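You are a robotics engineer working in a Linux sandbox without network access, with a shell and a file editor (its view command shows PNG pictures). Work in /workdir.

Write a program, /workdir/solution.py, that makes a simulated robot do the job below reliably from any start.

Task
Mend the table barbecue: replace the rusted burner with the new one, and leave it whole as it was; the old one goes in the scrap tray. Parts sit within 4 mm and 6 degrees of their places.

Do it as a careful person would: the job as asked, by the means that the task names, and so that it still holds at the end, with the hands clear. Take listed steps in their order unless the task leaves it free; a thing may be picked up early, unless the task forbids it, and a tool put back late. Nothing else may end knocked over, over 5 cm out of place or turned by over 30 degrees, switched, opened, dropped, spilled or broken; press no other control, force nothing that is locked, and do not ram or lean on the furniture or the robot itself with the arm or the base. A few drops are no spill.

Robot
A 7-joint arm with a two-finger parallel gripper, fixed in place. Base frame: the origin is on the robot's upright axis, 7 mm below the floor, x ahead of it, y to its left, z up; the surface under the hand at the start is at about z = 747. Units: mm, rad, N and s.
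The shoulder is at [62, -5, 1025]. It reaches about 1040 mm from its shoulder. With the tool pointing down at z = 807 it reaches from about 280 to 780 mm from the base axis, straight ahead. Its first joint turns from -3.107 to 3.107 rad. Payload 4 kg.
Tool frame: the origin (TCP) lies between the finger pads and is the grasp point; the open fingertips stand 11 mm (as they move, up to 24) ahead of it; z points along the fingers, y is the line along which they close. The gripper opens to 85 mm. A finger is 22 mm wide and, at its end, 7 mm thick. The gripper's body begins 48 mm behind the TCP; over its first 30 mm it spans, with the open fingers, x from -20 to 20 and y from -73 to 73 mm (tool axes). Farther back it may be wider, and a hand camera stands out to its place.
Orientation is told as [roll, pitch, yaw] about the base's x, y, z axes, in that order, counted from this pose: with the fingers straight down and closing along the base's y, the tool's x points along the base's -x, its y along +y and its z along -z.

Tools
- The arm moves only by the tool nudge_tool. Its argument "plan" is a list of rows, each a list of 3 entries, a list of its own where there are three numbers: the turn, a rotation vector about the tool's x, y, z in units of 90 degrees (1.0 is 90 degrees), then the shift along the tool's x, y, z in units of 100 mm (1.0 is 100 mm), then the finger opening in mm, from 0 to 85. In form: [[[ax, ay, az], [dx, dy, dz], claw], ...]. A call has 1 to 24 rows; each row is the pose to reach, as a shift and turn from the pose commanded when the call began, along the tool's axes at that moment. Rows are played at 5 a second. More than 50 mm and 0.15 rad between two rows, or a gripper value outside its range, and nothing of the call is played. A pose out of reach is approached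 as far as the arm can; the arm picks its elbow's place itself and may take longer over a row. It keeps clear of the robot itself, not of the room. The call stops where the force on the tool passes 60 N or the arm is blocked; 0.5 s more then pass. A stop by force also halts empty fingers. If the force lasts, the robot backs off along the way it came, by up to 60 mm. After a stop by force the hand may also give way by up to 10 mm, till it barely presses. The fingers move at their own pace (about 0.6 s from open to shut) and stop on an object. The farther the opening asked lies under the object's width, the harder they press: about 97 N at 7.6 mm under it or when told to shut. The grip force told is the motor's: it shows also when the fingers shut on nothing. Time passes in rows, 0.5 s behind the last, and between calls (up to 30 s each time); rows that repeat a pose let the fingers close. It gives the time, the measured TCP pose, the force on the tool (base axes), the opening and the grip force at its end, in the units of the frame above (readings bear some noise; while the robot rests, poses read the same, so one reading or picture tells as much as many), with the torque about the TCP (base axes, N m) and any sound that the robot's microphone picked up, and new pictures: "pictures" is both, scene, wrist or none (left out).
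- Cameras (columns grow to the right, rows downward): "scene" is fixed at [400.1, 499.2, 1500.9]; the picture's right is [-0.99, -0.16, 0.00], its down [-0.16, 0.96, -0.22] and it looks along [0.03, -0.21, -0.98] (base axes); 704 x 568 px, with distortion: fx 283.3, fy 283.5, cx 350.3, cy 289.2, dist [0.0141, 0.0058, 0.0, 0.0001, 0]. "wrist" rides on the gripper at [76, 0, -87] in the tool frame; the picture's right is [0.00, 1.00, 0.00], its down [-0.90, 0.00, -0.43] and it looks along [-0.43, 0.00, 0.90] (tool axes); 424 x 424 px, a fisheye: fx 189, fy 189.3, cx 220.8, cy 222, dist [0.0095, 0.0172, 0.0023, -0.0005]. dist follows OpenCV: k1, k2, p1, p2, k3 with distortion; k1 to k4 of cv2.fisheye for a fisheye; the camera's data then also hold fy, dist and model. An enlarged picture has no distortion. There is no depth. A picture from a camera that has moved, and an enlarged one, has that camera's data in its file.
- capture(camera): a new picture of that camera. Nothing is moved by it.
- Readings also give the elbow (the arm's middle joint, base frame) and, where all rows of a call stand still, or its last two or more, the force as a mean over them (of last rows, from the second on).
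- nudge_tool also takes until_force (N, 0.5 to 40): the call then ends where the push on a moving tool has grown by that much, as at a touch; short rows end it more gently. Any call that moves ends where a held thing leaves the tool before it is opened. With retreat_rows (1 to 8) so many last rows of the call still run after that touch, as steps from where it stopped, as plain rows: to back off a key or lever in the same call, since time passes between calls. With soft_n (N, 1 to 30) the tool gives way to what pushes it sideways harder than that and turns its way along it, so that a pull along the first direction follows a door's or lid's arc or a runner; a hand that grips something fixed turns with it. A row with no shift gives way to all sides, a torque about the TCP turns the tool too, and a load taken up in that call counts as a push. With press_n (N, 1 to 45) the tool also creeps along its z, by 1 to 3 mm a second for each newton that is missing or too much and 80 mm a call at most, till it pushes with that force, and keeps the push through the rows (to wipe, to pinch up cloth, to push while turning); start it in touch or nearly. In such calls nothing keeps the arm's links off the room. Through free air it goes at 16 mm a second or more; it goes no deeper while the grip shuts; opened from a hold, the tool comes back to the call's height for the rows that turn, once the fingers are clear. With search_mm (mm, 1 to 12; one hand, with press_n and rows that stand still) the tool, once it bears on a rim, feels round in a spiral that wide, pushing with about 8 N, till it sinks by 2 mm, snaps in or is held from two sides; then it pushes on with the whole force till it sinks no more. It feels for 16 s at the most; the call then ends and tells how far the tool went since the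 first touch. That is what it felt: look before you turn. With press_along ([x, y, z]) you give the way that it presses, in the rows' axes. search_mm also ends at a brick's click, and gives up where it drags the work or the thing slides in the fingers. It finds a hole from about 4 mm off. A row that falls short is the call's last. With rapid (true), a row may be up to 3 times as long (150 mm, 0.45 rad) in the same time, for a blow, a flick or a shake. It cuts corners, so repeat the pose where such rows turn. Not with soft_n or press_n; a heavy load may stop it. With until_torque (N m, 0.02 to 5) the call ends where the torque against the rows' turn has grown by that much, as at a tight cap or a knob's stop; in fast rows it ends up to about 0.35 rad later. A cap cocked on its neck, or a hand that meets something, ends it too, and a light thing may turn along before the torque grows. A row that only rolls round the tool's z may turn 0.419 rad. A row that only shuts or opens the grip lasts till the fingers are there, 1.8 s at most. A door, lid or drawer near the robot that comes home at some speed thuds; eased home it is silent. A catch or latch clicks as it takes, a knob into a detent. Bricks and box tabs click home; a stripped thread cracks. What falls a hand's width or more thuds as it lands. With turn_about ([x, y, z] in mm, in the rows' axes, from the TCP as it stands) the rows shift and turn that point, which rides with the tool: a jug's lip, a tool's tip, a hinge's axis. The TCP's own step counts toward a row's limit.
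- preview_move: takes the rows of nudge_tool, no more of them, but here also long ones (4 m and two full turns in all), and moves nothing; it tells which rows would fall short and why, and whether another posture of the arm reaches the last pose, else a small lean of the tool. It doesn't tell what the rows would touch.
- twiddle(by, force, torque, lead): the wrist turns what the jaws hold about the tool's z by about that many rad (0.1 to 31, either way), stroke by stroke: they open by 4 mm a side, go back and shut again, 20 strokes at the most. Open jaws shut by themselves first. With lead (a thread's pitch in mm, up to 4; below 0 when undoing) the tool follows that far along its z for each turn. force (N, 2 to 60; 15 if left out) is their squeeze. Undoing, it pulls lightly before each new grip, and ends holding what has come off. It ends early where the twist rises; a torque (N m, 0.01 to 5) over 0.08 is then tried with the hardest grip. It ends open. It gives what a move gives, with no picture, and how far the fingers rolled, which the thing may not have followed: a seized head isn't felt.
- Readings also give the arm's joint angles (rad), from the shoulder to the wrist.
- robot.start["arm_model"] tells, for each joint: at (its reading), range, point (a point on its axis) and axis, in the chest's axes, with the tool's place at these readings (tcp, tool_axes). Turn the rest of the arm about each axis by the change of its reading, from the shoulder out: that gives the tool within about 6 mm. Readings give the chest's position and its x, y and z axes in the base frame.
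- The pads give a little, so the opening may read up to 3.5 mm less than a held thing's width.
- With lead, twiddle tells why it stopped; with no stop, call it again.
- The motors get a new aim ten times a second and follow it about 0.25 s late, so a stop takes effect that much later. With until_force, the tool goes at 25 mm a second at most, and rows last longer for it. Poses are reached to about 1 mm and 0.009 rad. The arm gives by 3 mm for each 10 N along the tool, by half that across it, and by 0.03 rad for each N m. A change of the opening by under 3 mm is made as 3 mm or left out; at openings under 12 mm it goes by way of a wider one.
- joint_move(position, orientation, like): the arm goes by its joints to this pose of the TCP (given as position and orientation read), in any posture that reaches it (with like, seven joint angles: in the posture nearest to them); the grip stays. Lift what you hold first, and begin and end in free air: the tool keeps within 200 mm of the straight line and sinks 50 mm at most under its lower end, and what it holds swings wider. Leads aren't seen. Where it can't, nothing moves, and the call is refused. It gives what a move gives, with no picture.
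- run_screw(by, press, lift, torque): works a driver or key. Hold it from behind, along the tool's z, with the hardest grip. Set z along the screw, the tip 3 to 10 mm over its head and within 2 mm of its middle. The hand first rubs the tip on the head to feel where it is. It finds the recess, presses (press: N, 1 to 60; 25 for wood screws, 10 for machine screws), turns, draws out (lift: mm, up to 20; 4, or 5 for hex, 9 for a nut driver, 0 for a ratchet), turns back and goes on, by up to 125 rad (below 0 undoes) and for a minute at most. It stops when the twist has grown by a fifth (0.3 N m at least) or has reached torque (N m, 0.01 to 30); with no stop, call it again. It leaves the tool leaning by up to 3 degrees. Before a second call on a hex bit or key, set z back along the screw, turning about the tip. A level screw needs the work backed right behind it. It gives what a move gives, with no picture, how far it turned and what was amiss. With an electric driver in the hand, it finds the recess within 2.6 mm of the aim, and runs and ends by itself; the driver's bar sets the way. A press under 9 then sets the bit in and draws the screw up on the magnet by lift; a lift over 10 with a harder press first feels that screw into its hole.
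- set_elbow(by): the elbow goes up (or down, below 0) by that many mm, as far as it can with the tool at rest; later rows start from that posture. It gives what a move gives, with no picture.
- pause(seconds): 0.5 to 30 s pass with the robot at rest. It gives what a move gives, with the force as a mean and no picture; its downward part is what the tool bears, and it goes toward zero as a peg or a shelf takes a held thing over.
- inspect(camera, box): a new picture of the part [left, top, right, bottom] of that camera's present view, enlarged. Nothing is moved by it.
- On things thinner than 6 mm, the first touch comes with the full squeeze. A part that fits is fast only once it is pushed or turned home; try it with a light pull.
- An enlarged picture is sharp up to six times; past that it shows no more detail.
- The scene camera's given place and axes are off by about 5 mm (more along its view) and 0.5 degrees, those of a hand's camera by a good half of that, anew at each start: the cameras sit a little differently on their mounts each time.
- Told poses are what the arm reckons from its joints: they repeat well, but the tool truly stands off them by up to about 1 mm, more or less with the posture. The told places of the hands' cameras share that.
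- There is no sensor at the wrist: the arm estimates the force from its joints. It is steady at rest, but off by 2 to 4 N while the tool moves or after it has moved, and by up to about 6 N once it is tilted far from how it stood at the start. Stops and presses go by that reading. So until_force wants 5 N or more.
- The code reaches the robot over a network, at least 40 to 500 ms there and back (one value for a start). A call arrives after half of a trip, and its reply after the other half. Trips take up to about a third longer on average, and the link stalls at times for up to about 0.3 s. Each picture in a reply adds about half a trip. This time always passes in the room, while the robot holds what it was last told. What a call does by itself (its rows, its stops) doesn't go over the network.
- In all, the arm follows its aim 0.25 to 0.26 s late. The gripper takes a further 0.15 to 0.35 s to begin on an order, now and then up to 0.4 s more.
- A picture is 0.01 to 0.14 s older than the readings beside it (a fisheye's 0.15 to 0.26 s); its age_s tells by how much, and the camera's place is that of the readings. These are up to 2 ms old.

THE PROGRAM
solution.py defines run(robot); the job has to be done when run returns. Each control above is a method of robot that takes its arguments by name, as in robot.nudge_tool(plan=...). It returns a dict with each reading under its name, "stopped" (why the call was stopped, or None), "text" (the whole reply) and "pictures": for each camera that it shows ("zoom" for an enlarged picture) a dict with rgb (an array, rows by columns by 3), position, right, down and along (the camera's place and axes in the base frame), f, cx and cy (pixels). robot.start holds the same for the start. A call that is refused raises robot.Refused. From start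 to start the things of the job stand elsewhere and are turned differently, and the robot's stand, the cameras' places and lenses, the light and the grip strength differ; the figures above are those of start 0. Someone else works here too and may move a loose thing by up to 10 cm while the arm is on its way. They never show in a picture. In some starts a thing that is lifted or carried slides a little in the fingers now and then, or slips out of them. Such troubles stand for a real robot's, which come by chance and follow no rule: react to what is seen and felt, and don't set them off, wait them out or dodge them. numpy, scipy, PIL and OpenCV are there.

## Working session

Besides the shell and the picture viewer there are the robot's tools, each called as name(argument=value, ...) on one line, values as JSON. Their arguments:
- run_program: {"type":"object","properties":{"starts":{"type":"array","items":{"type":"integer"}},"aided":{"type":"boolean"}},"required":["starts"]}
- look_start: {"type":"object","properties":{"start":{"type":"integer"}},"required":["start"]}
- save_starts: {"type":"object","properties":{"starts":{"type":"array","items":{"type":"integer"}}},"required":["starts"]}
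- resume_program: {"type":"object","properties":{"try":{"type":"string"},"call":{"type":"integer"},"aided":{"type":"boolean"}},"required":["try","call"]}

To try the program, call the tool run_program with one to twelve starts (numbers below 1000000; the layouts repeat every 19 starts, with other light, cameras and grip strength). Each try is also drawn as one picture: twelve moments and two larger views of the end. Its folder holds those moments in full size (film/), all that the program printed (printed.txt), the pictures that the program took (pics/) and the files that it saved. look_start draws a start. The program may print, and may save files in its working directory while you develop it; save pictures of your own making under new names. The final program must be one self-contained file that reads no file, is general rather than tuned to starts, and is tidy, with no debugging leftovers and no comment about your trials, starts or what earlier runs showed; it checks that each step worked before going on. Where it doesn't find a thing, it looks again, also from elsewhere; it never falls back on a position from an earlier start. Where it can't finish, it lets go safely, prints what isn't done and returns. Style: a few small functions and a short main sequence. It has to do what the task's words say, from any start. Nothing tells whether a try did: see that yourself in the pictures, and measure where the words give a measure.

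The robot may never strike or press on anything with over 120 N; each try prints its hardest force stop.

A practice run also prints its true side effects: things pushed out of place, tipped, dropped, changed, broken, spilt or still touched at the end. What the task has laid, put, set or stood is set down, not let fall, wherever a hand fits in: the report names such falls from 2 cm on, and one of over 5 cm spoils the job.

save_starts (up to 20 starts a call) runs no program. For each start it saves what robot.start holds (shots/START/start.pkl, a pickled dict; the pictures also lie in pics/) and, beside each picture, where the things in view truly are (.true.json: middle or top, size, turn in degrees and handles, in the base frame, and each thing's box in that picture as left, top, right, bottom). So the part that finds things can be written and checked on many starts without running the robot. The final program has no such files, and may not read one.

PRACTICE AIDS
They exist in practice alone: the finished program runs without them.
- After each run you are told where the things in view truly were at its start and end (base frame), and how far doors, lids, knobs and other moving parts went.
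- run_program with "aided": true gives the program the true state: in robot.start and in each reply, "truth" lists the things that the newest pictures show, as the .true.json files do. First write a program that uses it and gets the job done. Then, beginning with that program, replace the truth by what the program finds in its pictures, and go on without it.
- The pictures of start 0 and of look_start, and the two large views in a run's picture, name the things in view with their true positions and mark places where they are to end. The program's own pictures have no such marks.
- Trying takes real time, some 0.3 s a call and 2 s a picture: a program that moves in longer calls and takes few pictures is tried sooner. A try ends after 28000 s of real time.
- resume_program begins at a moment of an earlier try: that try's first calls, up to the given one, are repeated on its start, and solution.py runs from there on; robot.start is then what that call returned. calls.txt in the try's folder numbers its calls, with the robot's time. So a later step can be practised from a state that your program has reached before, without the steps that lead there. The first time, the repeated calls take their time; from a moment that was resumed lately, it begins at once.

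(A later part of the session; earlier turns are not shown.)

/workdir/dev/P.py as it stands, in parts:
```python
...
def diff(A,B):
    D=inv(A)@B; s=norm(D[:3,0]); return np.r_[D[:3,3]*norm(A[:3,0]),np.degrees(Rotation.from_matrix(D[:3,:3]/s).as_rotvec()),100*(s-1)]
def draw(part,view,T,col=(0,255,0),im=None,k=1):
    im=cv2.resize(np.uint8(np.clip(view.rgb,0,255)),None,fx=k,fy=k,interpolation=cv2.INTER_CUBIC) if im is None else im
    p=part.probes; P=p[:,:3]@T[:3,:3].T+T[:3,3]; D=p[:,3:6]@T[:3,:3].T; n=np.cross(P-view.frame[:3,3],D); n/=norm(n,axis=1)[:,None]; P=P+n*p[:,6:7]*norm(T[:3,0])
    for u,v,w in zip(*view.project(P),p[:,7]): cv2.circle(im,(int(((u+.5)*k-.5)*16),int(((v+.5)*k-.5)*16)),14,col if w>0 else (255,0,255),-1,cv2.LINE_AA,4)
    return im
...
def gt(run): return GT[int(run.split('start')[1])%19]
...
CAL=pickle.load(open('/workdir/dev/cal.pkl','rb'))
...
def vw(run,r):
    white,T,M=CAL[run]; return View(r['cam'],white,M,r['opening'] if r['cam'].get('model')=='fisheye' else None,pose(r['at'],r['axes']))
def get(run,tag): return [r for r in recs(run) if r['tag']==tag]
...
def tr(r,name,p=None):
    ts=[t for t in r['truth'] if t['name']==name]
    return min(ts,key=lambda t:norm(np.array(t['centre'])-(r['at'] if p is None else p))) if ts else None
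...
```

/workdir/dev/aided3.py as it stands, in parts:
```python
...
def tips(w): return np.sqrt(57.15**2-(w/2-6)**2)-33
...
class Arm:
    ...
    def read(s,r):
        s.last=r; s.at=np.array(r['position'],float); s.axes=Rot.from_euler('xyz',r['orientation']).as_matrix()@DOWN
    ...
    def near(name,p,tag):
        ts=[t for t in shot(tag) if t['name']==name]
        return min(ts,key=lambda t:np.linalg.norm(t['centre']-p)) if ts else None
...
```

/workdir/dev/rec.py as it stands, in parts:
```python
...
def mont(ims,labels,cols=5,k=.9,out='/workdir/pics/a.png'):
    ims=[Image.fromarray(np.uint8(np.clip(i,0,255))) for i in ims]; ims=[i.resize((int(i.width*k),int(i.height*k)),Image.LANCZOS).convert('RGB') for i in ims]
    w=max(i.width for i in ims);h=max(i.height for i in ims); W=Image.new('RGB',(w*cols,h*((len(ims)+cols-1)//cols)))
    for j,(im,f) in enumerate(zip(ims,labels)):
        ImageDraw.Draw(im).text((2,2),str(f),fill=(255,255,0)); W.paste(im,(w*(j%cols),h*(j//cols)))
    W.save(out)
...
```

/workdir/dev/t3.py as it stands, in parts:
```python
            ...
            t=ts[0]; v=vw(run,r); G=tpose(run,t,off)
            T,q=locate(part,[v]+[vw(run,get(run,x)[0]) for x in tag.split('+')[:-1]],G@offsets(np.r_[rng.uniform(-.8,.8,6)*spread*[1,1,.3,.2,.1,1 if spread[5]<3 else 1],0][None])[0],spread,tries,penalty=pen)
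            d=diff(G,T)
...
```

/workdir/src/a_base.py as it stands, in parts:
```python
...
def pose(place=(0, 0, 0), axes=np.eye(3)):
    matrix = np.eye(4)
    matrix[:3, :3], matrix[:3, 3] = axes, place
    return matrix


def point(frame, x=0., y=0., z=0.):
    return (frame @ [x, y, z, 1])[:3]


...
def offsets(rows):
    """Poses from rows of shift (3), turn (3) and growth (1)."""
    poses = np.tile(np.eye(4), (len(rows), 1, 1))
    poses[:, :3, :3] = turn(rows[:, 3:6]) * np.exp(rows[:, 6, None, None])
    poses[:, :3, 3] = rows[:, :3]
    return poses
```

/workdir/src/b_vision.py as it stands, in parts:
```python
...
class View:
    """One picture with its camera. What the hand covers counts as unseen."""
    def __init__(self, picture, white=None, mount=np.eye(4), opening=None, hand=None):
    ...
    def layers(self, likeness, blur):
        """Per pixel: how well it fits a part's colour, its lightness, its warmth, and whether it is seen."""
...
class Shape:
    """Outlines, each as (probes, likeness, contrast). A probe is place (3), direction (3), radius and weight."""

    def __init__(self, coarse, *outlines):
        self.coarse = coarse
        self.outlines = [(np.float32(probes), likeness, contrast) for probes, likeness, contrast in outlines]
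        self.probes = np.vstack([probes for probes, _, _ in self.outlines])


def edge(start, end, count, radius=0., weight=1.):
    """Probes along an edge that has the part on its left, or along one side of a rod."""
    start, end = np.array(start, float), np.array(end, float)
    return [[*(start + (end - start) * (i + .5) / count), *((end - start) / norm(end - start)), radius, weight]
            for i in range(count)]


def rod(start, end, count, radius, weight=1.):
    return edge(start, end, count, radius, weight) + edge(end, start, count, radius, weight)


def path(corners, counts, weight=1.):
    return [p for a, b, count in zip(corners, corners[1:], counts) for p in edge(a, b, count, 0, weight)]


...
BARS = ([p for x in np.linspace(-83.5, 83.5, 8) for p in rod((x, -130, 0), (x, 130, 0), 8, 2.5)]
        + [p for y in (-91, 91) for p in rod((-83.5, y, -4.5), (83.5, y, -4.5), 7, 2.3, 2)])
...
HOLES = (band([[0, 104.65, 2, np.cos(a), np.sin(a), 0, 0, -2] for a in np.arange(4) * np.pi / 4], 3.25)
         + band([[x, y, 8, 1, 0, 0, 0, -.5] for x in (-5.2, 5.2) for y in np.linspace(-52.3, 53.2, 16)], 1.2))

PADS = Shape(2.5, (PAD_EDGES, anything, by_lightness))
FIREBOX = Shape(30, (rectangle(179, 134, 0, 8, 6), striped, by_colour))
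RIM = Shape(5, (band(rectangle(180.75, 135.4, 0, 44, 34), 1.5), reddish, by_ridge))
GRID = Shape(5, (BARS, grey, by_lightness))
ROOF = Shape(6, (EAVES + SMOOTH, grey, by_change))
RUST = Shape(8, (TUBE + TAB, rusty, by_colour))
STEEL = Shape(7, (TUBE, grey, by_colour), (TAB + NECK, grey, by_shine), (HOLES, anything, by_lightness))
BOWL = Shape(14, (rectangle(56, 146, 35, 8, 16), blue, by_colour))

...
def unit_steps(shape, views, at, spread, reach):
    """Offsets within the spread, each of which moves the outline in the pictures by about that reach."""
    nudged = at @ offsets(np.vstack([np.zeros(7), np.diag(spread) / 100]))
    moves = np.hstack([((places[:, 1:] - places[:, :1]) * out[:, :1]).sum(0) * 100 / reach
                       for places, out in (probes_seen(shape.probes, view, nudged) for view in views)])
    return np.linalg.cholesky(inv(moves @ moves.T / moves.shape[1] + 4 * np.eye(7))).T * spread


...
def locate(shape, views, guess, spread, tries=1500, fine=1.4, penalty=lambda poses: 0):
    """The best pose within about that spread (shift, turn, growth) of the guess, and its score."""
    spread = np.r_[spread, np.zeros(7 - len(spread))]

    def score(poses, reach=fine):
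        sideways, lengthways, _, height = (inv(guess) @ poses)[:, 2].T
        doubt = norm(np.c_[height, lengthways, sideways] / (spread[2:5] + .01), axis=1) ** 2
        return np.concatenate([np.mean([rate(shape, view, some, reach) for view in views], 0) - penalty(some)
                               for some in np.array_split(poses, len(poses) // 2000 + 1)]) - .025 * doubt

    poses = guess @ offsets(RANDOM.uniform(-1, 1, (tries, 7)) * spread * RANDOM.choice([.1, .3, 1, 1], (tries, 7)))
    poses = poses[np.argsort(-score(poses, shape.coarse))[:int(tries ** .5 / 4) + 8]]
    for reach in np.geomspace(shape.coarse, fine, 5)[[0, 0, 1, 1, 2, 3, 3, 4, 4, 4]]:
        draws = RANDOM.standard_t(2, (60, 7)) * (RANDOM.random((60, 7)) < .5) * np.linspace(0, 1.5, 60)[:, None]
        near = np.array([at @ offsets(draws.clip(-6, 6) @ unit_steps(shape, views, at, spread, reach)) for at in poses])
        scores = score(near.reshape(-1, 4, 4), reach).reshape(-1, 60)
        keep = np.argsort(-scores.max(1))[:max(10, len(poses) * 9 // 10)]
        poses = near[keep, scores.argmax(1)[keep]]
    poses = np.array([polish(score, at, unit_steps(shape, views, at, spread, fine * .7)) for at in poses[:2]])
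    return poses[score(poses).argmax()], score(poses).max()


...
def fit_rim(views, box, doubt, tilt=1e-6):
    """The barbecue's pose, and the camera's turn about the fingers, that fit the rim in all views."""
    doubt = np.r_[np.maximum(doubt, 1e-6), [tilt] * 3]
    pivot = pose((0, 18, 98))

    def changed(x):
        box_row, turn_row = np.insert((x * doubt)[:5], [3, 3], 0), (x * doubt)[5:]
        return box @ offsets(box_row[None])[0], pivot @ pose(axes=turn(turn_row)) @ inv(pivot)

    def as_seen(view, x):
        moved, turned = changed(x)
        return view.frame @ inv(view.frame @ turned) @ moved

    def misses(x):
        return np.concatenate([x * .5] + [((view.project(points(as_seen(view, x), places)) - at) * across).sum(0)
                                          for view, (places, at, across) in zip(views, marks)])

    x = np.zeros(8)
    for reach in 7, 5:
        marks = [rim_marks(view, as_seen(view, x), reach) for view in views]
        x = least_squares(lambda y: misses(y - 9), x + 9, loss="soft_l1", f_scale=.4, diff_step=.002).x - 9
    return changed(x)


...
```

```bash
cd /workdir && python3 - <<'E'
s=open('src/b_vision.py').read()
s=s.replace('''PADS = Shape(''','''HEAD = rod((0, -12, 0), (0, 12, 0), 5, 7) + edge((-5, -13, 0), (5, -13, 0), 3) + edge((5, 13, 0), (-5, 13, 0), 3)
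SHANK = rod((0, -30, 0), (0, -16, 0), 4, 2.5, .6)
HEAD_ENDS = [p for y, middle in ((12, np.pi), (-12, 0)) for p in path(
    [(7 * np.sin(a), y, 7 * np.cos(a)) for a in middle + np.linspace(-1, 1, 9)], [1] * 8)]

PADS = Shape(''',1).replace("1.2))\n\nHEAD","1.2))\nHEAD")
s=s.replace('''BOWL = Shape(''','''PEG = Shape(6, (HEAD, golden, by_colour), (SHANK, anything, by_change))
KNOB = Shape(3, (HEAD_ENDS, golden, by_colour))
BOWL = Shape(''')
s=s.replace("np.zeros(7 - len","np.zeros(8 - len").replace("(tries, 7)","(tries, 8)").replace("(60, 7)","(60, 8)").replace("np.zeros(7)","np.zeros(8)").replace("np.eye(7)","np.eye(8)")
s=s.replace("np.insert((x * doubt)[:5], [3, 3], 0)","np.insert((x * doubt)[:5], [3, 3, 5], 0)").replace("(shift, turn, growth) of","(shift, turn, growth, stretch) of")
s=s.replace('''    def __init__(self, coarse, *outlines):
        self.coarse = coarse
''','''    def __init__(self, coarse, *outlines, repeat=(0, 0, 0)):
        self.coarse, self.repeats = coarse, np.array([pose(np.multiply(repeat, k)) for k in (-2, -1, 1, 2)])
''')
s=s.replace("(BARS, grey, by_lightness))","(BARS, grey, by_lightness), repeat=(23.86, 0, 0))").replace("(HOLES, anything, by_lightness))","(HOLES, anything, by_lightness),\n              repeat=(0, 7, 0))")
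s=s.replace('''        near = np.array([at @ offsets(draws.clip(-6, 6) @ unit_steps(shape, views, at, spread, reach)) for at in poses])
''','''        near = np.array([at @ offsets(draws.clip(-6, 6) @ unit_steps(shape, views, at, spread, reach)) for at in poses])
        near[:, 1:5] = poses[:, None] @ shape.repeats
''')
open('src/b_vision.py','w').write(s)
s=open('src/a_base.py').read()
s=s.replace("turn (3) and growth (1)","turn (3), growth and stretch along y").replace("np.exp(rows[:, 6, None, None])","np.exp(rows[:, 6, None, None] + rows[:, 7, None, None] * Y)")
open('src/a_base.py','w').write(s)
s=open('dev/t3.py').read()
s=s.replace("1],0][None]","1],0,0][None]")
open('dev/t3.py','w').write(s)
E
cat > dev/t.py <<'E'
from P import *
ims=[]
C=np.sqrt(.5); tips=lambda w:np.sqrt(57.15**2-(w/2-6)**2)-33
for run in ('021_start2','021_start6','021_start13'):
    s=norm(gt(run)[:3,0]); Rg=np.array([[0,C,-C],[1,0,0],[0,-C,-C]]).T; Rg[:,1]=np.cross(Rg[:,2],Rg[:,0])
    g=pose(np.array([0,5.5,-7.3])*s,Rg)@pose([-11,0,-tips(14)]); held=inv(g)@np.diag([s,s,s,1])
    for tag in ('took pin','pulled','pulled z','above','above z','pinned'):
      for r in get(run,tag)[:1]:
        v=View(r['cam'],*CAL[run][::2]); G=pose(r['at'],r['axes'])@held
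        T,q=locate(KNOB,[v],G,[1.5,2,8,.2,0,0],800,.8); t=tr(r,'burner pin')
        print(run,tag.ljust(9),diff(G,T)[:4].round(1),round(q,2),'tip',(point(inv(G),*point(T,0,-31,0))).round(1),'truth c',(point(inv(G),*t['centre'])+[0,9,0]).round(1),t['tilt'])
        if run!='021_start13' and tag in('pulled','above z'):
            im=draw(KNOB,v,T,k=5 if tag=='pulled' else 1); l=v.layers(golden,.6)[...,0]*255
            if tag=='pulled': im=im[1000:1424,890:1314]; l=cv2.resize(l,None,fx=5,fy=5)[1000:1424,890:1314]
            ims+=[im,l]
    r=get(run,'left pin')[-1]; t=tr(r,'burner pin'); v=vw(run,r); G=CAL[run][1]@pose((-300,-60,-121.6))
    T,q=locate(PEG,[v],G,[110,110,3,0,0,3.2],40000); print('lying',(point(T,0,-9,0)-t['centre']).round(1),np.degrees(np.arctan2(T[1,1],T[0,1])).round(),np.degrees(np.arctan2(r['axes'][1,0],r['axes'][0,0])).round(),round(q,2))
    for r in get(run,'side'):
        v=vw(run,r); t=tr(r,'scrap tray'); T,q=locate(BOWL,[v],CAL[run][1]@pose((390,0,-128.6)),[110,110,0,0,0,.5,.15,.15],5000,3)
        print('tray',(point(T)-t['centre'])[:2].round(1),np.degrees(np.arctan2(T[1,0],T[0,0])).round()-t['yaw'],(norm(T[:3,:2],axis=0)*[112,292]).round(),t['size'],round(q,2))
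mont(ims,range(8),4,1)
E
python3 dev/t.py & python3 dev/t3.py grate "cal0+see grate,left grate+see grate2" "[110,110,10,.1,.1,.6]" 20000 > /tmp/o2; wait; cat /tmp/o2
```

```text
021_start2 took pin  [-0.1 10.6  2.1  6.7] 0.74 tip [ -0.1 -19.5  -1.3] truth c [ 0.3  0.9 -0.4] 0
021_start2 pulled    [-0.5 12.   2.9  8.4] 0.77 tip [ -0.5 -17.8  -1.4] truth c [-0.1  0.3  0.5] 1
021_start2 pulled z  [ 0.3 -8.3 -0.5 -0.1] 0.95 tip [  0.3 -39.9  -0.5] truth c [-0.1  0.3  0.5] 1
021_start2 above     [-0.1  3.6  0.4  4.1] 0.73 tip [ -0.1 -27.   -1.8] truth c [ 0.1 -0.9 -0.6] 0
021_start2 above z   [  0.7 -14.1  -2.4  -6.7] 0.94 tip [  0.8 -45.9   1.1] truth c [ 0.1 -0.9 -0.6] 0
021_start2 pinned    [-0.1 -2.4 -0.9 -0.4] 0.67 tip [ -0.1 -33.6  -0.8] truth c [ 0.2  0.6 -0.1] 1
lying [-2.4 -4.4  1.5] -112.0 -112.0 0.59
tray [-1.7  1.8] 0.0 [110. 289.] [107.0, 293.0, 35.0] 0.74
021_start6 took pin  [-0.6 12.4  2.   7.7] 0.81 tip [ -0.5 -18.8  -2.3] truth c [-1.  -0.6 -0.1] 1
021_start6 pulled    [-0.1  2.4  0.9  3.2] 0.83 tip [ -0.1 -28.6  -0.9] truth c [-1.7 -1.6  0.4] 1
021_start6 pulled z  [ 0.4 -8.4 -1.9  2.3] 0.81 tip [  0.4 -39.1  -3.1] truth c [-1.7 -1.6  0.4] 1
021_start6 above     [ 0.4 -1.  -1.3  1. ] 0.79 tip [  0.4 -32.   -1.7] truth c [-1.7  0.7 -0.7] 0
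021_start6 above z   [ 1.2 -3.7 -2.2  3.3] 0.82 tip [  1.2 -34.5  -3.9] truth c [-1.7  0.7 -0.7] 0
021_start6 pinned    [-0.1 12.2  0.8  6.3] 0.75 tip [ -0.1 -19.   -2.7] truth c [-1.7  3.7 -0.2] 0
lying [-7.  -6.   0.6] 23.0 -161.0 0.59
tray [-1.9  3. ] 0.0 [106. 277.] [104.0, 280.0, 35.0] 0.82
021_start13 took pin  [ 0.2 19.3  4.1 10.5] 0.77 tip [ 0.2 -9.8 -1.3] truth c [ 0.4 -0.2  0.2] 0
021_start13 pulled    [ 0.7 16.6  3.9  8.2] 0.8 tip [  0.8 -12.8  -0.3] truth c [-0.1 -0.1  0.1] 0
021_start13 pulled z  [  1.4 -14.5  -1.7  -5.5] 0.98 tip [  1.5 -46.5   1.1] truth c [ 0.7 -0.1 -0.6] 0
cal0+see grate 15 bad 0 mean [ 0.  -0.2  0.4  0.2  0.   0.1] sd [0.8 0.7 0.5 0.3 0.3 0.3] score 0.59 0.66 t 1.08
    018_start0 left grate+see grate2 [-144.5   31.4    4.     0.5   -3.6   -1. ] 0.25 at truth [0.22] 8
left grate+see grate2 11 bad 1 mean [ 0.4 -0.8  0.1 -0.  -0.2 -0. ] sd [0.5 0.7 0.7 0.3 0.3 0.2] score 0.3 0.56 t 0.99Traceback (most recent call last):
  File "/workdir/dev/t.py", line 16, in <module>
    r=get(run,'left pin')[-1]; t=tr(r,'burner pin'); v=vw(run,r); G=CAL[run][1]@pose((-300,-60,-121.6))
      ~~~~~~~~~~~~~~~~~~~^^^^
IndexError: list index out of range
```

View /workdir/pics/a.png

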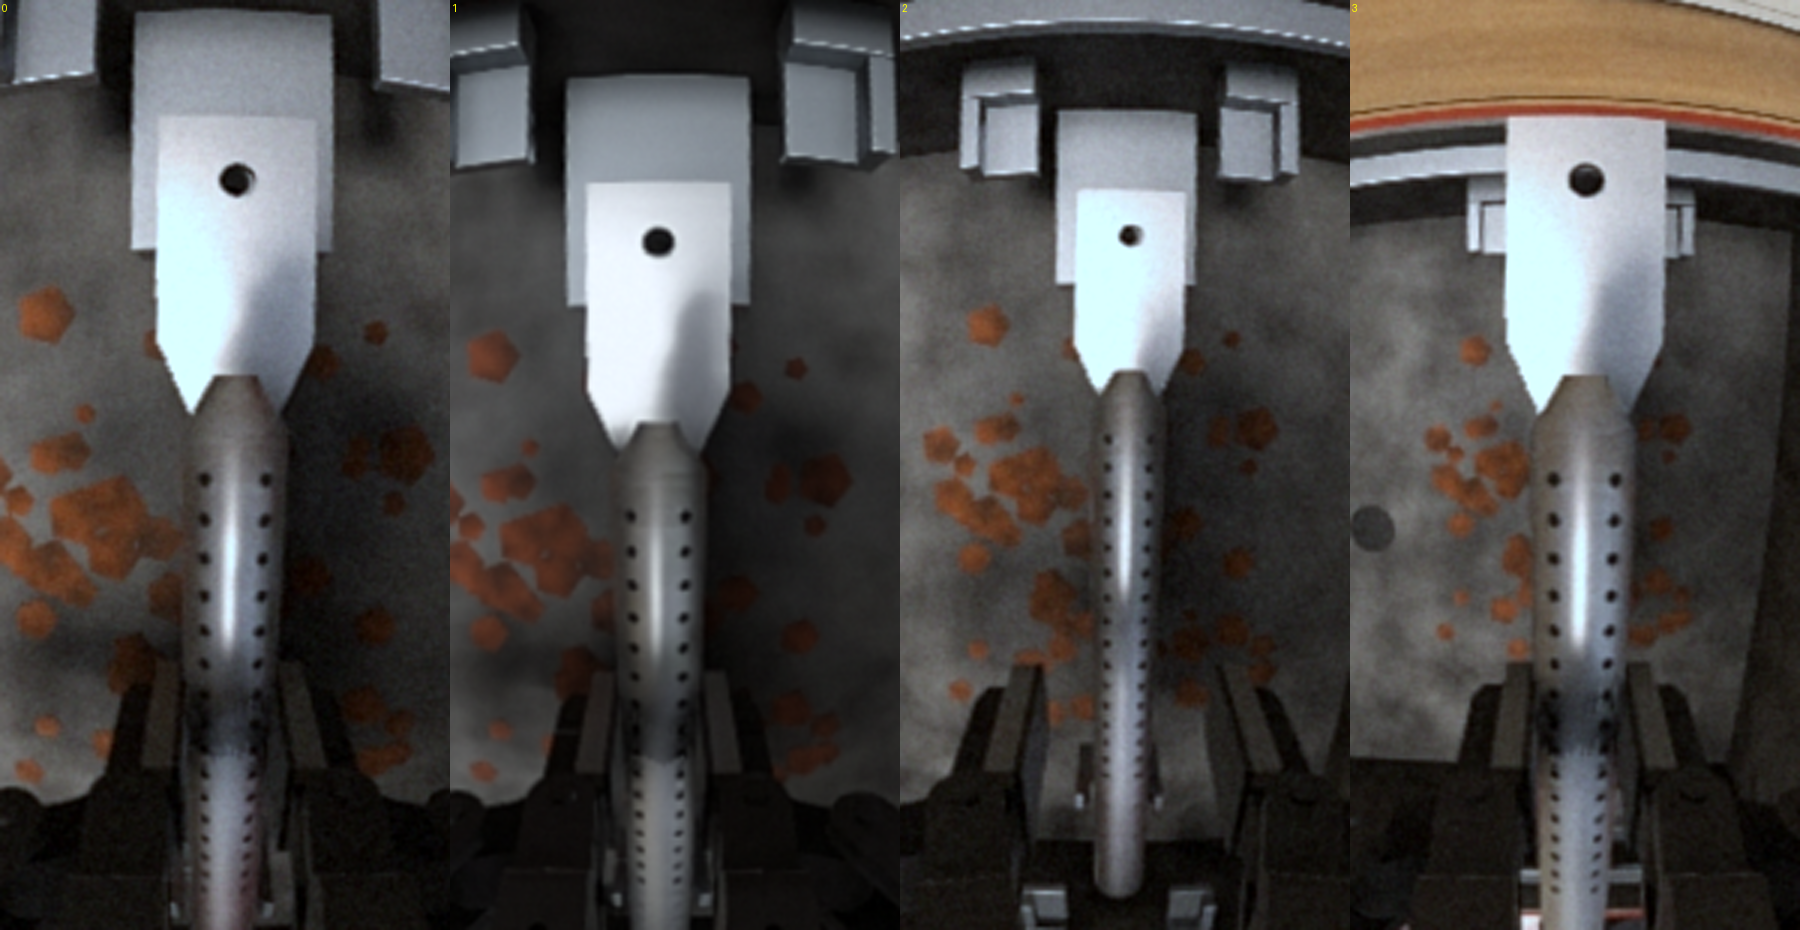

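```bash
cd /workdir && ls -la . src dev && cat src/a_base.py src/b_vision.py
```

```text
.:
total 52
drwxr-xr-x  9 agent agent  4096 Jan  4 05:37 .
drwxr-xr-x 22 root  root   4096 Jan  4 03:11 ..
drwxr-xr-x  2 agent agent  4096 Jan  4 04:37 __pycache__
drwxr-xr-x  2 agent agent  4096 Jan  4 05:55 dev
drwxr-xr-x  2 agent agent  4096 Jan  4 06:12 pics
drwxr-xr-x 39 agent agent  4096 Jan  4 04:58 runs
drwxr-xr-x 21 agent agent  4096 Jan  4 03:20 shots
-rw-r--r--  1 agent agent 14106 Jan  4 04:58 solution.py
drwxr-xr-x  2 agent agent  4096 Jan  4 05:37 src
drwxr-xr-x  3 agent agent  4096 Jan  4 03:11 start0

dev:
total 124
drwxr-xr-x 2 agent agent  4096 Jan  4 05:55 .
drwxr-xr-x 9 agent agent  4096 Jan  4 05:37 ..
-rw-r--r-- 1 agent agent  2284 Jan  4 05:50 P.py
-rw-r--r-- 1 agent agent  7221 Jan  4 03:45 aided.py
-rw-r--r-- 1 agent agent 14212 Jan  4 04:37 aided2.py
-rw-r--r-- 1 agent agent 14106 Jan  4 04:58 aided3.py
-rw-r--r-- 1 agent agent  5848 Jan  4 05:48 cal.pkl
-rw-r--r-- 1 agent agent  3200 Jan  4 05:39 gt.pkl
-rw-r--r-- 1 agent agent  1867 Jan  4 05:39 gt.py
-rw-r--r-- 1 agent agent  2345 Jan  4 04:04 head.py
-rw-r--r-- 1 agent agent  1555 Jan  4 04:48 lay.py
-rw-r--r-- 1 agent agent  1488 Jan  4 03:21 lib0.py
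-rw-r--r-- 1 agent agent  2463 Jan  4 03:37 lib1.py
-rw-r--r-- 1 agent agent  2105 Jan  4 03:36 m1.py
-rw-r--r-- 1 agent agent  1671 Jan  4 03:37 m2.py
-rw-r--r-- 1 agent agent  3631 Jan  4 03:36 meas.py
-rw-r--r-- 1 agent agent   558 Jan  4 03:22 mont.py
-rw-r--r-- 1 agent agent   730 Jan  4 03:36 q10.json
-rw-r--r-- 1 agent agent  1270 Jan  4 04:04 rec.py
-rw-r--r-- 1 agent agent  1755 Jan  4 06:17 t.py
-rw-r--r-- 1 agent agent  1142 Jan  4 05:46 t2.py
-rw-r--r-- 1 agent agent  1999 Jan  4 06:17 t3.py
-rw-r--r-- 1 agent agent  1226 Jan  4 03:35 vis.py

src:
total 28
drwxr-xr-x 2 agent agent  4096 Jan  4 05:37 .
drwxr-xr-x 9 agent agent  4096 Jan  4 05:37 ..
-rw-r--r-- 1 agent agent  1522 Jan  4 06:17 a_base.py
-rw-r--r-- 1 agent agent 13748 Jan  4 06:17 b_vision.py
"""Replace the rusted burner of the table barbecue, and put the barbecue together again.

Every part is found by fitting its outline to pictures of the hand's camera. A pose is a 4 x 4
matrix that includes the part's scale. Model sizes are in mm at scale 1, in the barbecue's frame:
origin in the middle of the rim, x to the right, y to the back, z up. Parts lie along their y.
"""
from collections import namedtuple

import cv2
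import numpy as np
from numpy.linalg import inv, norm
from scipy.optimize import least_squares
from scipy.spatial.transform import Rotation

X, Y, Z = np.eye(3)
RANDOM = np.random.default_rng(0)


# ---------------------------------------------------------------- geometry

def turn(vector):
    return Rotation.from_rotvec(vector).as_matrix()


def wrap(angle):
    return (angle + np.pi) % (2 * np.pi) - np.pi


def ramp(value, zero, one):
    return np.clip((value - zero) / (one - zero), 0, 1)


def pose(place=(0, 0, 0), axes=np.eye(3)):
    matrix = np.eye(4)
    matrix[:3, :3], matrix[:3, 3] = axes, place
    return matrix


def point(frame, x=0., y=0., z=0.):
    return (frame @ [x, y, z, 1])[:3]


def points(frame, places):
    return places @ frame[:3, :3].T + frame[:3, 3]


def offsets(rows):
    """Poses from rows of shift (3), turn (3), growth and stretch along y."""
    poses = np.tile(np.eye(4), (len(rows), 1, 1))
    poses[:, :3, :3] = turn(rows[:, 3:6]) * np.exp(rows[:, 6, None, None] + rows[:, 7, None, None] * Y)
    poses[:, :3, 3] = rows[:, :3]
    return poses


# ---------------------------------------------------------------- pictures

class View:
    """One picture with its camera. What the hand covers counts as unseen."""

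    def __init__(self, picture, white=None, mount=np.eye(4), opening=None, hand=None):
        self.picture, self.opening, self.hand = picture, opening, hand
        axes = np.column_stack([picture[k] for k in ("right", "down", "along")])
        self.frame = pose(picture["position"], axes) @ mount
        self.rgb = np.float32(picture["rgb"])
        if white is not None:
            self.rgb *= np.float32(np.mean(white) / white)
        self.cache = {}

    def pixels(self, x, y, z):
        """Column and row of points given in the camera's axes."""
        lens = self.picture
        k = [np.float32(k) for k in lens.get("dist", (0, 0))]
        off = np.hypot(x, y) + 1e-6
        bend = np.arctan2(off, z)
        if lens.get("model") != "fisheye":
            bend = np.tan(np.minimum(bend, 1.2))
        gain = bend * (1 + bend ** 2 * (k[0] + k[1] * bend ** 2)) / off
        return (np.float32(lens["cx"] + lens["f"] * gain * x),
                np.float32(lens["cy"] + lens.get("fy", lens["f"]) * gain * y))

    def project(self, points):
        return self.pixels(*((points - point(self.frame)) @ self.frame[:3, :3]).T)

    def mask(self):
        rows, columns = np.indices(self.rgb.shape[:2])
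        if self.opening is None:
            return np.ones(rows.shape)
        aside = abs(columns - self.picture["cx"])
        fingers = (rows > 234 + self.opening / 7 + ramp(aside - self.opening * .7, 25, 150) * 90)
        between = (aside < self.opening * .66) & (rows < 328)
        return (np.hypot(rows - 212, columns - 212) < 206) & (between | ~fingers)

    def layers(self, likeness, blur):
        """Per pixel: how well it fits a part's colour, its lightness, its warmth, and whether it is seen."""
        if (likeness, blur) not in self.cache:
            red, green, blue = np.moveaxis(np.log(cv2.GaussianBlur(self.rgb, (0, 0), .6) + 6), 2, 0)
            light = (red + green + blue) / 3
            stack = np.float32(np.dstack([likeness(light, red - green, green - blue), light, red - blue]))
            self.cache[likeness, blur] = np.float32(np.dstack([cv2.GaussianBlur(stack, (0, 0), blur), self.mask()]))
        return self.cache[likeness, blur]


def anything(light, red, yellow):
    return np.ones_like(light)


def grey(light, red, yellow):
    return ramp(abs(red + yellow - .05), .38, .15)


def reddish(light, red, yellow):
    return (np.exp(red) - 1 - (1 - np.exp(-yellow)) * 1.1) * np.exp(light - (red - yellow) / 3 - 4.2) * 3


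def rusty(light, red, yellow):
    return ramp(red, .22, .45)


def blue(light, red, yellow):
    return ramp(red + yellow, 0, -.35)


def golden(light, red, yellow):
    return ramp(yellow - red, .1, .4) * ramp(yellow, .2, .45)


def striped(light, red, yellow):
    detail = abs(light - cv2.GaussianBlur(light, (0, 0), 3))
    return ramp(cv2.GaussianBlur(detail, (0, 0), 4), .11, .2)


def by_colour(inner, outer):
    return inner[..., 0] - outer[..., 0]


def by_ridge(inner, outer):
    return np.tanh(np.minimum(inner[..., 0], 1.5) - abs(outer[..., 0]))


def by_lightness(inner, outer):
    return np.tanh((inner[..., 1] - outer[..., 1]) * 1.5) * inner[..., 0]


def by_shine(inner, outer):
    step = inner - outer
    return np.tanh(np.maximum(step[..., 1] * 1.5, step[..., 1] * .3) + step[..., 0]) * inner[..., 0]


def by_change(inner, outer):
    step = inner - outer
    return np.tanh(np.hypot(step[..., 1] * 2, step[..., 2] * 3)) * inner[..., 0]


# ---------------------------------------------------------------- outlines

class Shape:
    """Outlines, each as (probes, likeness, contrast). A probe is place (3), direction (3), radius and weight."""

    def __init__(self, coarse, *outlines, repeat=(0, 0, 0)):
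        self.coarse, self.repeats = coarse, np.array([pose(np.multiply(repeat, k)) for k in (-2, -1, 1, 2)])
        self.outlines = [(np.float32(probes), likeness, contrast) for probes, likeness, contrast in outlines]
        self.probes = np.vstack([probes for probes, _, _ in self.outlines])


def edge(start, end, count, radius=0., weight=1.):
    """Probes along an edge that has the part on its left, or along one side of a rod."""
    start, end = np.array(start, float), np.array(end, float)
    return [[*(start + (end - start) * (i + .5) / count), *((end - start) / norm(end - start)), radius, weight]
            for i in range(count)]


def rod(start, end, count, radius, weight=1.):
    return edge(start, end, count, radius, weight) + edge(end, start, count, radius, weight)


def path(corners, counts, weight=1.):
    return [p for a, b, count in zip(corners, corners[1:], counts) for p in edge(a, b, count, 0, weight)]


def rectangle(x, y, z, across, along):
    return path([(x, -y, z), (x, y, z), (-x, y, z), (-x, -y, z), (x, -y, z)], [along, across] * 2)


def band(probes, radius):
    return [[*p[:3], *np.multiply(p[3:6], side), radius, p[7]] for side in (1, -1) for p in probes]


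PAD_EDGES = [p for a, b in ((43.4, 49.1), (-49.1, -43.4)) for p in edge((11, a, 6), (11, a, -26.5), 10)
             + edge((11, b, -26.5), (11, b, 6), 10) + edge((11, a, -26.5), (11, b, -26.5), 4)]
BARS = ([p for x in np.linspace(-83.5, 83.5, 8) for p in rod((x, -130, 0), (x, 130, 0), 8, 2.5)]
        + [p for y in (-91, 91) for p in rod((-83.5, y, -4.5), (83.5, y, -4.5), 7, 2.3, 2)])
EAVES = path([(28.2, -121, 11), (28.2, 121, 11), (0, 121, 22), (-28.2, 121, 11), (-28.2, -121, 11), (0, -121, 22),
              (28.2, -121, 11)], [24, 8, 8, 24, 8, 8])
SMOOTH = ([p for x in (-17, -9, 9, 17) for p in edge((x, -110, 17), (x, 110, 17), 10, 0, -.7)]
          + [p for y in range(-108, 109, 12) for p in edge((-20, y, 18), (20, y, 18), 2, 0, -.7)])
TUBE = rod((0, -117, 0), (0, 62, 0), 18, 9.2) + edge((-6, -119, 0), (6, -119, 0), 3)
TAB = path([(8, 64, 2), (13.05, 76, 2), (13.05, 117.1, 2), (-13.05, 117.1, 2), (-13.05, 76, 2), (-8, 64, 2)],
           [4, 6, 6, 6, 4])
NECK = path([(-7.5, 64, 2), (-3, 70, 3), (3, 70, 3), (7.5, 64, 2)], [2, 3, 2])
HOLES = (band([[0, 104.65, 2, np.cos(a), np.sin(a), 0, 0, -2] for a in np.arange(4) * np.pi / 4], 3.25)
         + band([[x, y, 8, 1, 0, 0, 0, -.5] for x in (-5.2, 5.2) for y in np.linspace(-52.3, 53.2, 16)], 1.2))
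HEAD = rod((0, -12, 0), (0, 12, 0), 5, 7) + edge((-5, -13, 0), (5, -13, 0), 3) + edge((5, 13, 0), (-5, 13, 0), 3)
SHANK = rod((0, -30, 0), (0, -16, 0), 4, 2.5, .6)
HEAD_ENDS = [p for y, middle in ((12, np.pi), (-12, 0)) for p in path(
    [(7 * np.sin(a), y, 7 * np.cos(a)) for a in middle + np.linspace(-1, 1, 9)], [1] * 8)]

PADS = Shape(2.5, (PAD_EDGES, anything, by_lightness))
FIREBOX = Shape(30, (rectangle(179, 134, 0, 8, 6), striped, by_colour))
RIM = Shape(5, (band(rectangle(180.75, 135.4, 0, 44, 34), 1.5), reddish, by_ridge))
GRID = Shape(5, (BARS, grey, by_lightness), repeat=(23.86, 0, 0))
ROOF = Shape(6, (EAVES + SMOOTH, grey, by_change))
RUST = Shape(8, (TUBE + TAB, rusty, by_colour))
STEEL = Shape(7, (TUBE, grey, by_colour), (TAB + NECK, grey, by_shine), (HOLES, anything, by_lightness),
              repeat=(0, 7, 0))
PEG = Shape(6, (HEAD, golden, by_colour), (SHANK, anything, by_change))
KNOB = Shape(3, (HEAD_ENDS, golden, by_colour))
BOWL = Shape(14, (rectangle(56, 146, 35, 8, 16), blue, by_colour))


def probes_seen(probes, view, poses):
    """For each pose, the probes' places in the camera's axes, and the way out of the part across the line of sight."""
    placed = np.float32(inv(view.frame) @ poses)
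    x, y, z = places = np.moveaxis(placed[:, :3, :3] @ probes[:, :3].T + placed[:, :3, 3:], 1, 0)
    a, b, c = np.moveaxis(placed[:, :3, :3] @ probes[:, 3:6].T, 1, 0)
    out = np.array([y * c - z * b, z * a - x * c, x * b - y * a])
    return places, out * norm(placed[:, :3, :1], axis=1) / (norm(out, axis=0) + 1e-6)


def rate(shape, view, poses, reach):
    """How well the shape at each pose fits the picture, probing that far to either side of its outlines."""
    total = 0
    for probes, likeness, contrast in shape.outlines:
        places, out = probes_seen(probes, view, poses)
        radius, weight = probes[:, 6], probes[:, 7]
        layers = view.layers(likeness, round(.4 + reach * .2, 1))
        inner, outer = (cv2.remap(layers, *view.pixels(*(places + out * np.float32(d))), cv2.INTER_LINEAR)
                        for d in (np.where(radius > 0, np.maximum(radius - reach, 0), -reach), radius + reach))
        total += (contrast(inner, outer) * np.minimum(inner[..., 3], outer[..., 3])) @ weight
    return total / abs(shape.probes[:, 7]).sum()


def unit_steps(shape, views, at, spread, reach):
    """Offsets within the spread, each of which moves the outline in the pictures by about that reach."""
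    nudged = at @ offsets(np.vstack([np.zeros(8), np.diag(spread) / 100]))
    moves = np.hstack([((places[:, 1:] - places[:, :1]) * out[:, :1]).sum(0) * 100 / reach
                       for places, out in (probes_seen(shape.probes, view, nudged) for view in views)])
    return np.linalg.cholesky(inv(moves @ moves.T / moves.shape[1] + 4 * np.eye(8))).T * spread


def polish(score, best, steps):
    """Climb to the top of the score by sampling ever closer around the best samples."""
    cover = np.eye(8)
    for _ in range(12):
        samples = RANDOM.multivariate_normal(np.zeros(8), cover, 150)
        elite = samples[np.argsort(-score(best @ offsets(samples @ steps)))[:25]]
        cover = .4 * cover + .6 * elite.T @ elite / len(elite)
        best = best @ offsets(elite.mean(0, keepdims=True) @ steps)[0]
    return best


def locate(shape, views, guess, spread, tries=1500, fine=1.4, penalty=lambda poses: 0):
    """The best pose within about that spread (shift, turn, growth, stretch) of the guess, and its score."""
    spread = np.r_[spread, np.zeros(8 - len(spread))]

    def score(poses, reach=fine):
        sideways, lengthways, _, height = (inv(guess) @ poses)[:, 2].T
        doubt = norm(np.c_[height, lengthways, sideways] / (spread[2:5] + .01), axis=1) ** 2
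        return np.concatenate([np.mean([rate(shape, view, some, reach) for view in views], 0) - penalty(some)
                               for some in np.array_split(poses, len(poses) // 2000 + 1)]) - .025 * doubt

    poses = guess @ offsets(RANDOM.uniform(-1, 1, (tries, 8)) * spread * RANDOM.choice([.1, .3, 1, 1], (tries, 8)))
    poses = poses[np.argsort(-score(poses, shape.coarse))[:int(tries ** .5 / 4) + 8]]
    for reach in np.geomspace(shape.coarse, fine, 5)[[0, 0, 1, 1, 2, 3, 3, 4, 4, 4]]:
        draws = RANDOM.standard_t(2, (60, 8)) * (RANDOM.random((60, 8)) < .5) * np.linspace(0, 1.5, 60)[:, None]
        near = np.array([at @ offsets(draws.clip(-6, 6) @ unit_steps(shape, views, at, spread, reach)) for at in poses])
        near[:, 1:5] = poses[:, None] @ shape.repeats
        scores = score(near.reshape(-1, 4, 4), reach).reshape(-1, 60)
        keep = np.argsort(-scores.max(1))[:max(10, len(poses) * 9 // 10)]
        poses = near[keep, scores.argmax(1)[keep]]
    poses = np.array([polish(score, at, unit_steps(shape, views, at, spread, fine * .7)) for at in poses[:2]])
    return poses[score(poses).argmax()], score(poses).max()


def rim_marks(view, box, reach):
    """Points of the rim, where the middle of its red band shows near each, and the way across the band."""
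    places, ways = RIM.probes[:len(RIM.probes) // 2, :3], RIM.probes[:len(RIM.probes) // 2, 3:6]
    at = np.array(view.project(points(box, places)))
    along = np.array(view.project(points(box, places + ways))) - at
    along /= norm(along, axis=0)
    across = np.array([-along[1], along[0]])
    steps = np.arange(-reach, reach + .1, .25)
    lines = at[..., None] + across[..., None] * steps
    cuts = np.mean([cv2.remap(view.layers(reddish, .6), *np.float32(lines + along[..., None] * i), cv2.INTER_CUBIC)
                    for i in range(-2, 3)], 0)
    red, top = cuts[..., 0], cuts[..., 0].max(1)
    inside = (np.cross(ways, Z) * (point(inv(box) @ view.frame) - places)).sum(1) < 0
    good = inside & (cuts[..., 3].min(1) > .95) & (top > .4) & (red[:, [0, -1]].max(1) < .35 * top)
    weights = np.maximum(red - .6 * top[:, None], 1e-9)
    return places[good], (at + across * (weights @ steps) / weights.sum(1))[:, good], across[:, good]


def fit_rim(views, box, doubt, tilt=1e-6):
    """The barbecue's pose, and the camera's turn about the fingers, that fit the rim in all views."""
    doubt = np.r_[np.maximum(doubt, 1e-6), [tilt] * 3]
    pivot = pose((0, 18, 98))

    def changed(x):
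        box_row, turn_row = np.insert((x * doubt)[:5], [3, 3, 5], 0), (x * doubt)[5:]
        return box @ offsets(box_row[None])[0], pivot @ pose(axes=turn(turn_row)) @ inv(pivot)

    def as_seen(view, x):
        moved, turned = changed(x)
        return view.frame @ inv(view.frame @ turned) @ moved

    def misses(x):
        return np.concatenate([x * .5] + [((view.project(points(as_seen(view, x), places)) - at) * across).sum(0)
                                          for view, (places, at, across) in zip(views, marks)])

    x = np.zeros(8)
    for reach in 7, 5:
        marks = [rim_marks(view, as_seen(view, x), reach) for view in views]
        x = least_squares(lambda y: misses(y - 9), x + 9, loss="soft_l1", f_scale=.4, diff_step=.002).x - 9
    return changed(x)


def find_mount(views):
    """The camera's shift from its told place, from where the open fingers show."""
    riding = [View(view.picture, mount=inv(view.frame) @ inv(view.hand) @ view.frame) for view in views]
    fingers, _ = locate(PADS, riding, np.eye(4), [10, 10, 12], 3000, .8)
    return pose(-point(fingers) @ riding[0].frame[:3, :3])
```

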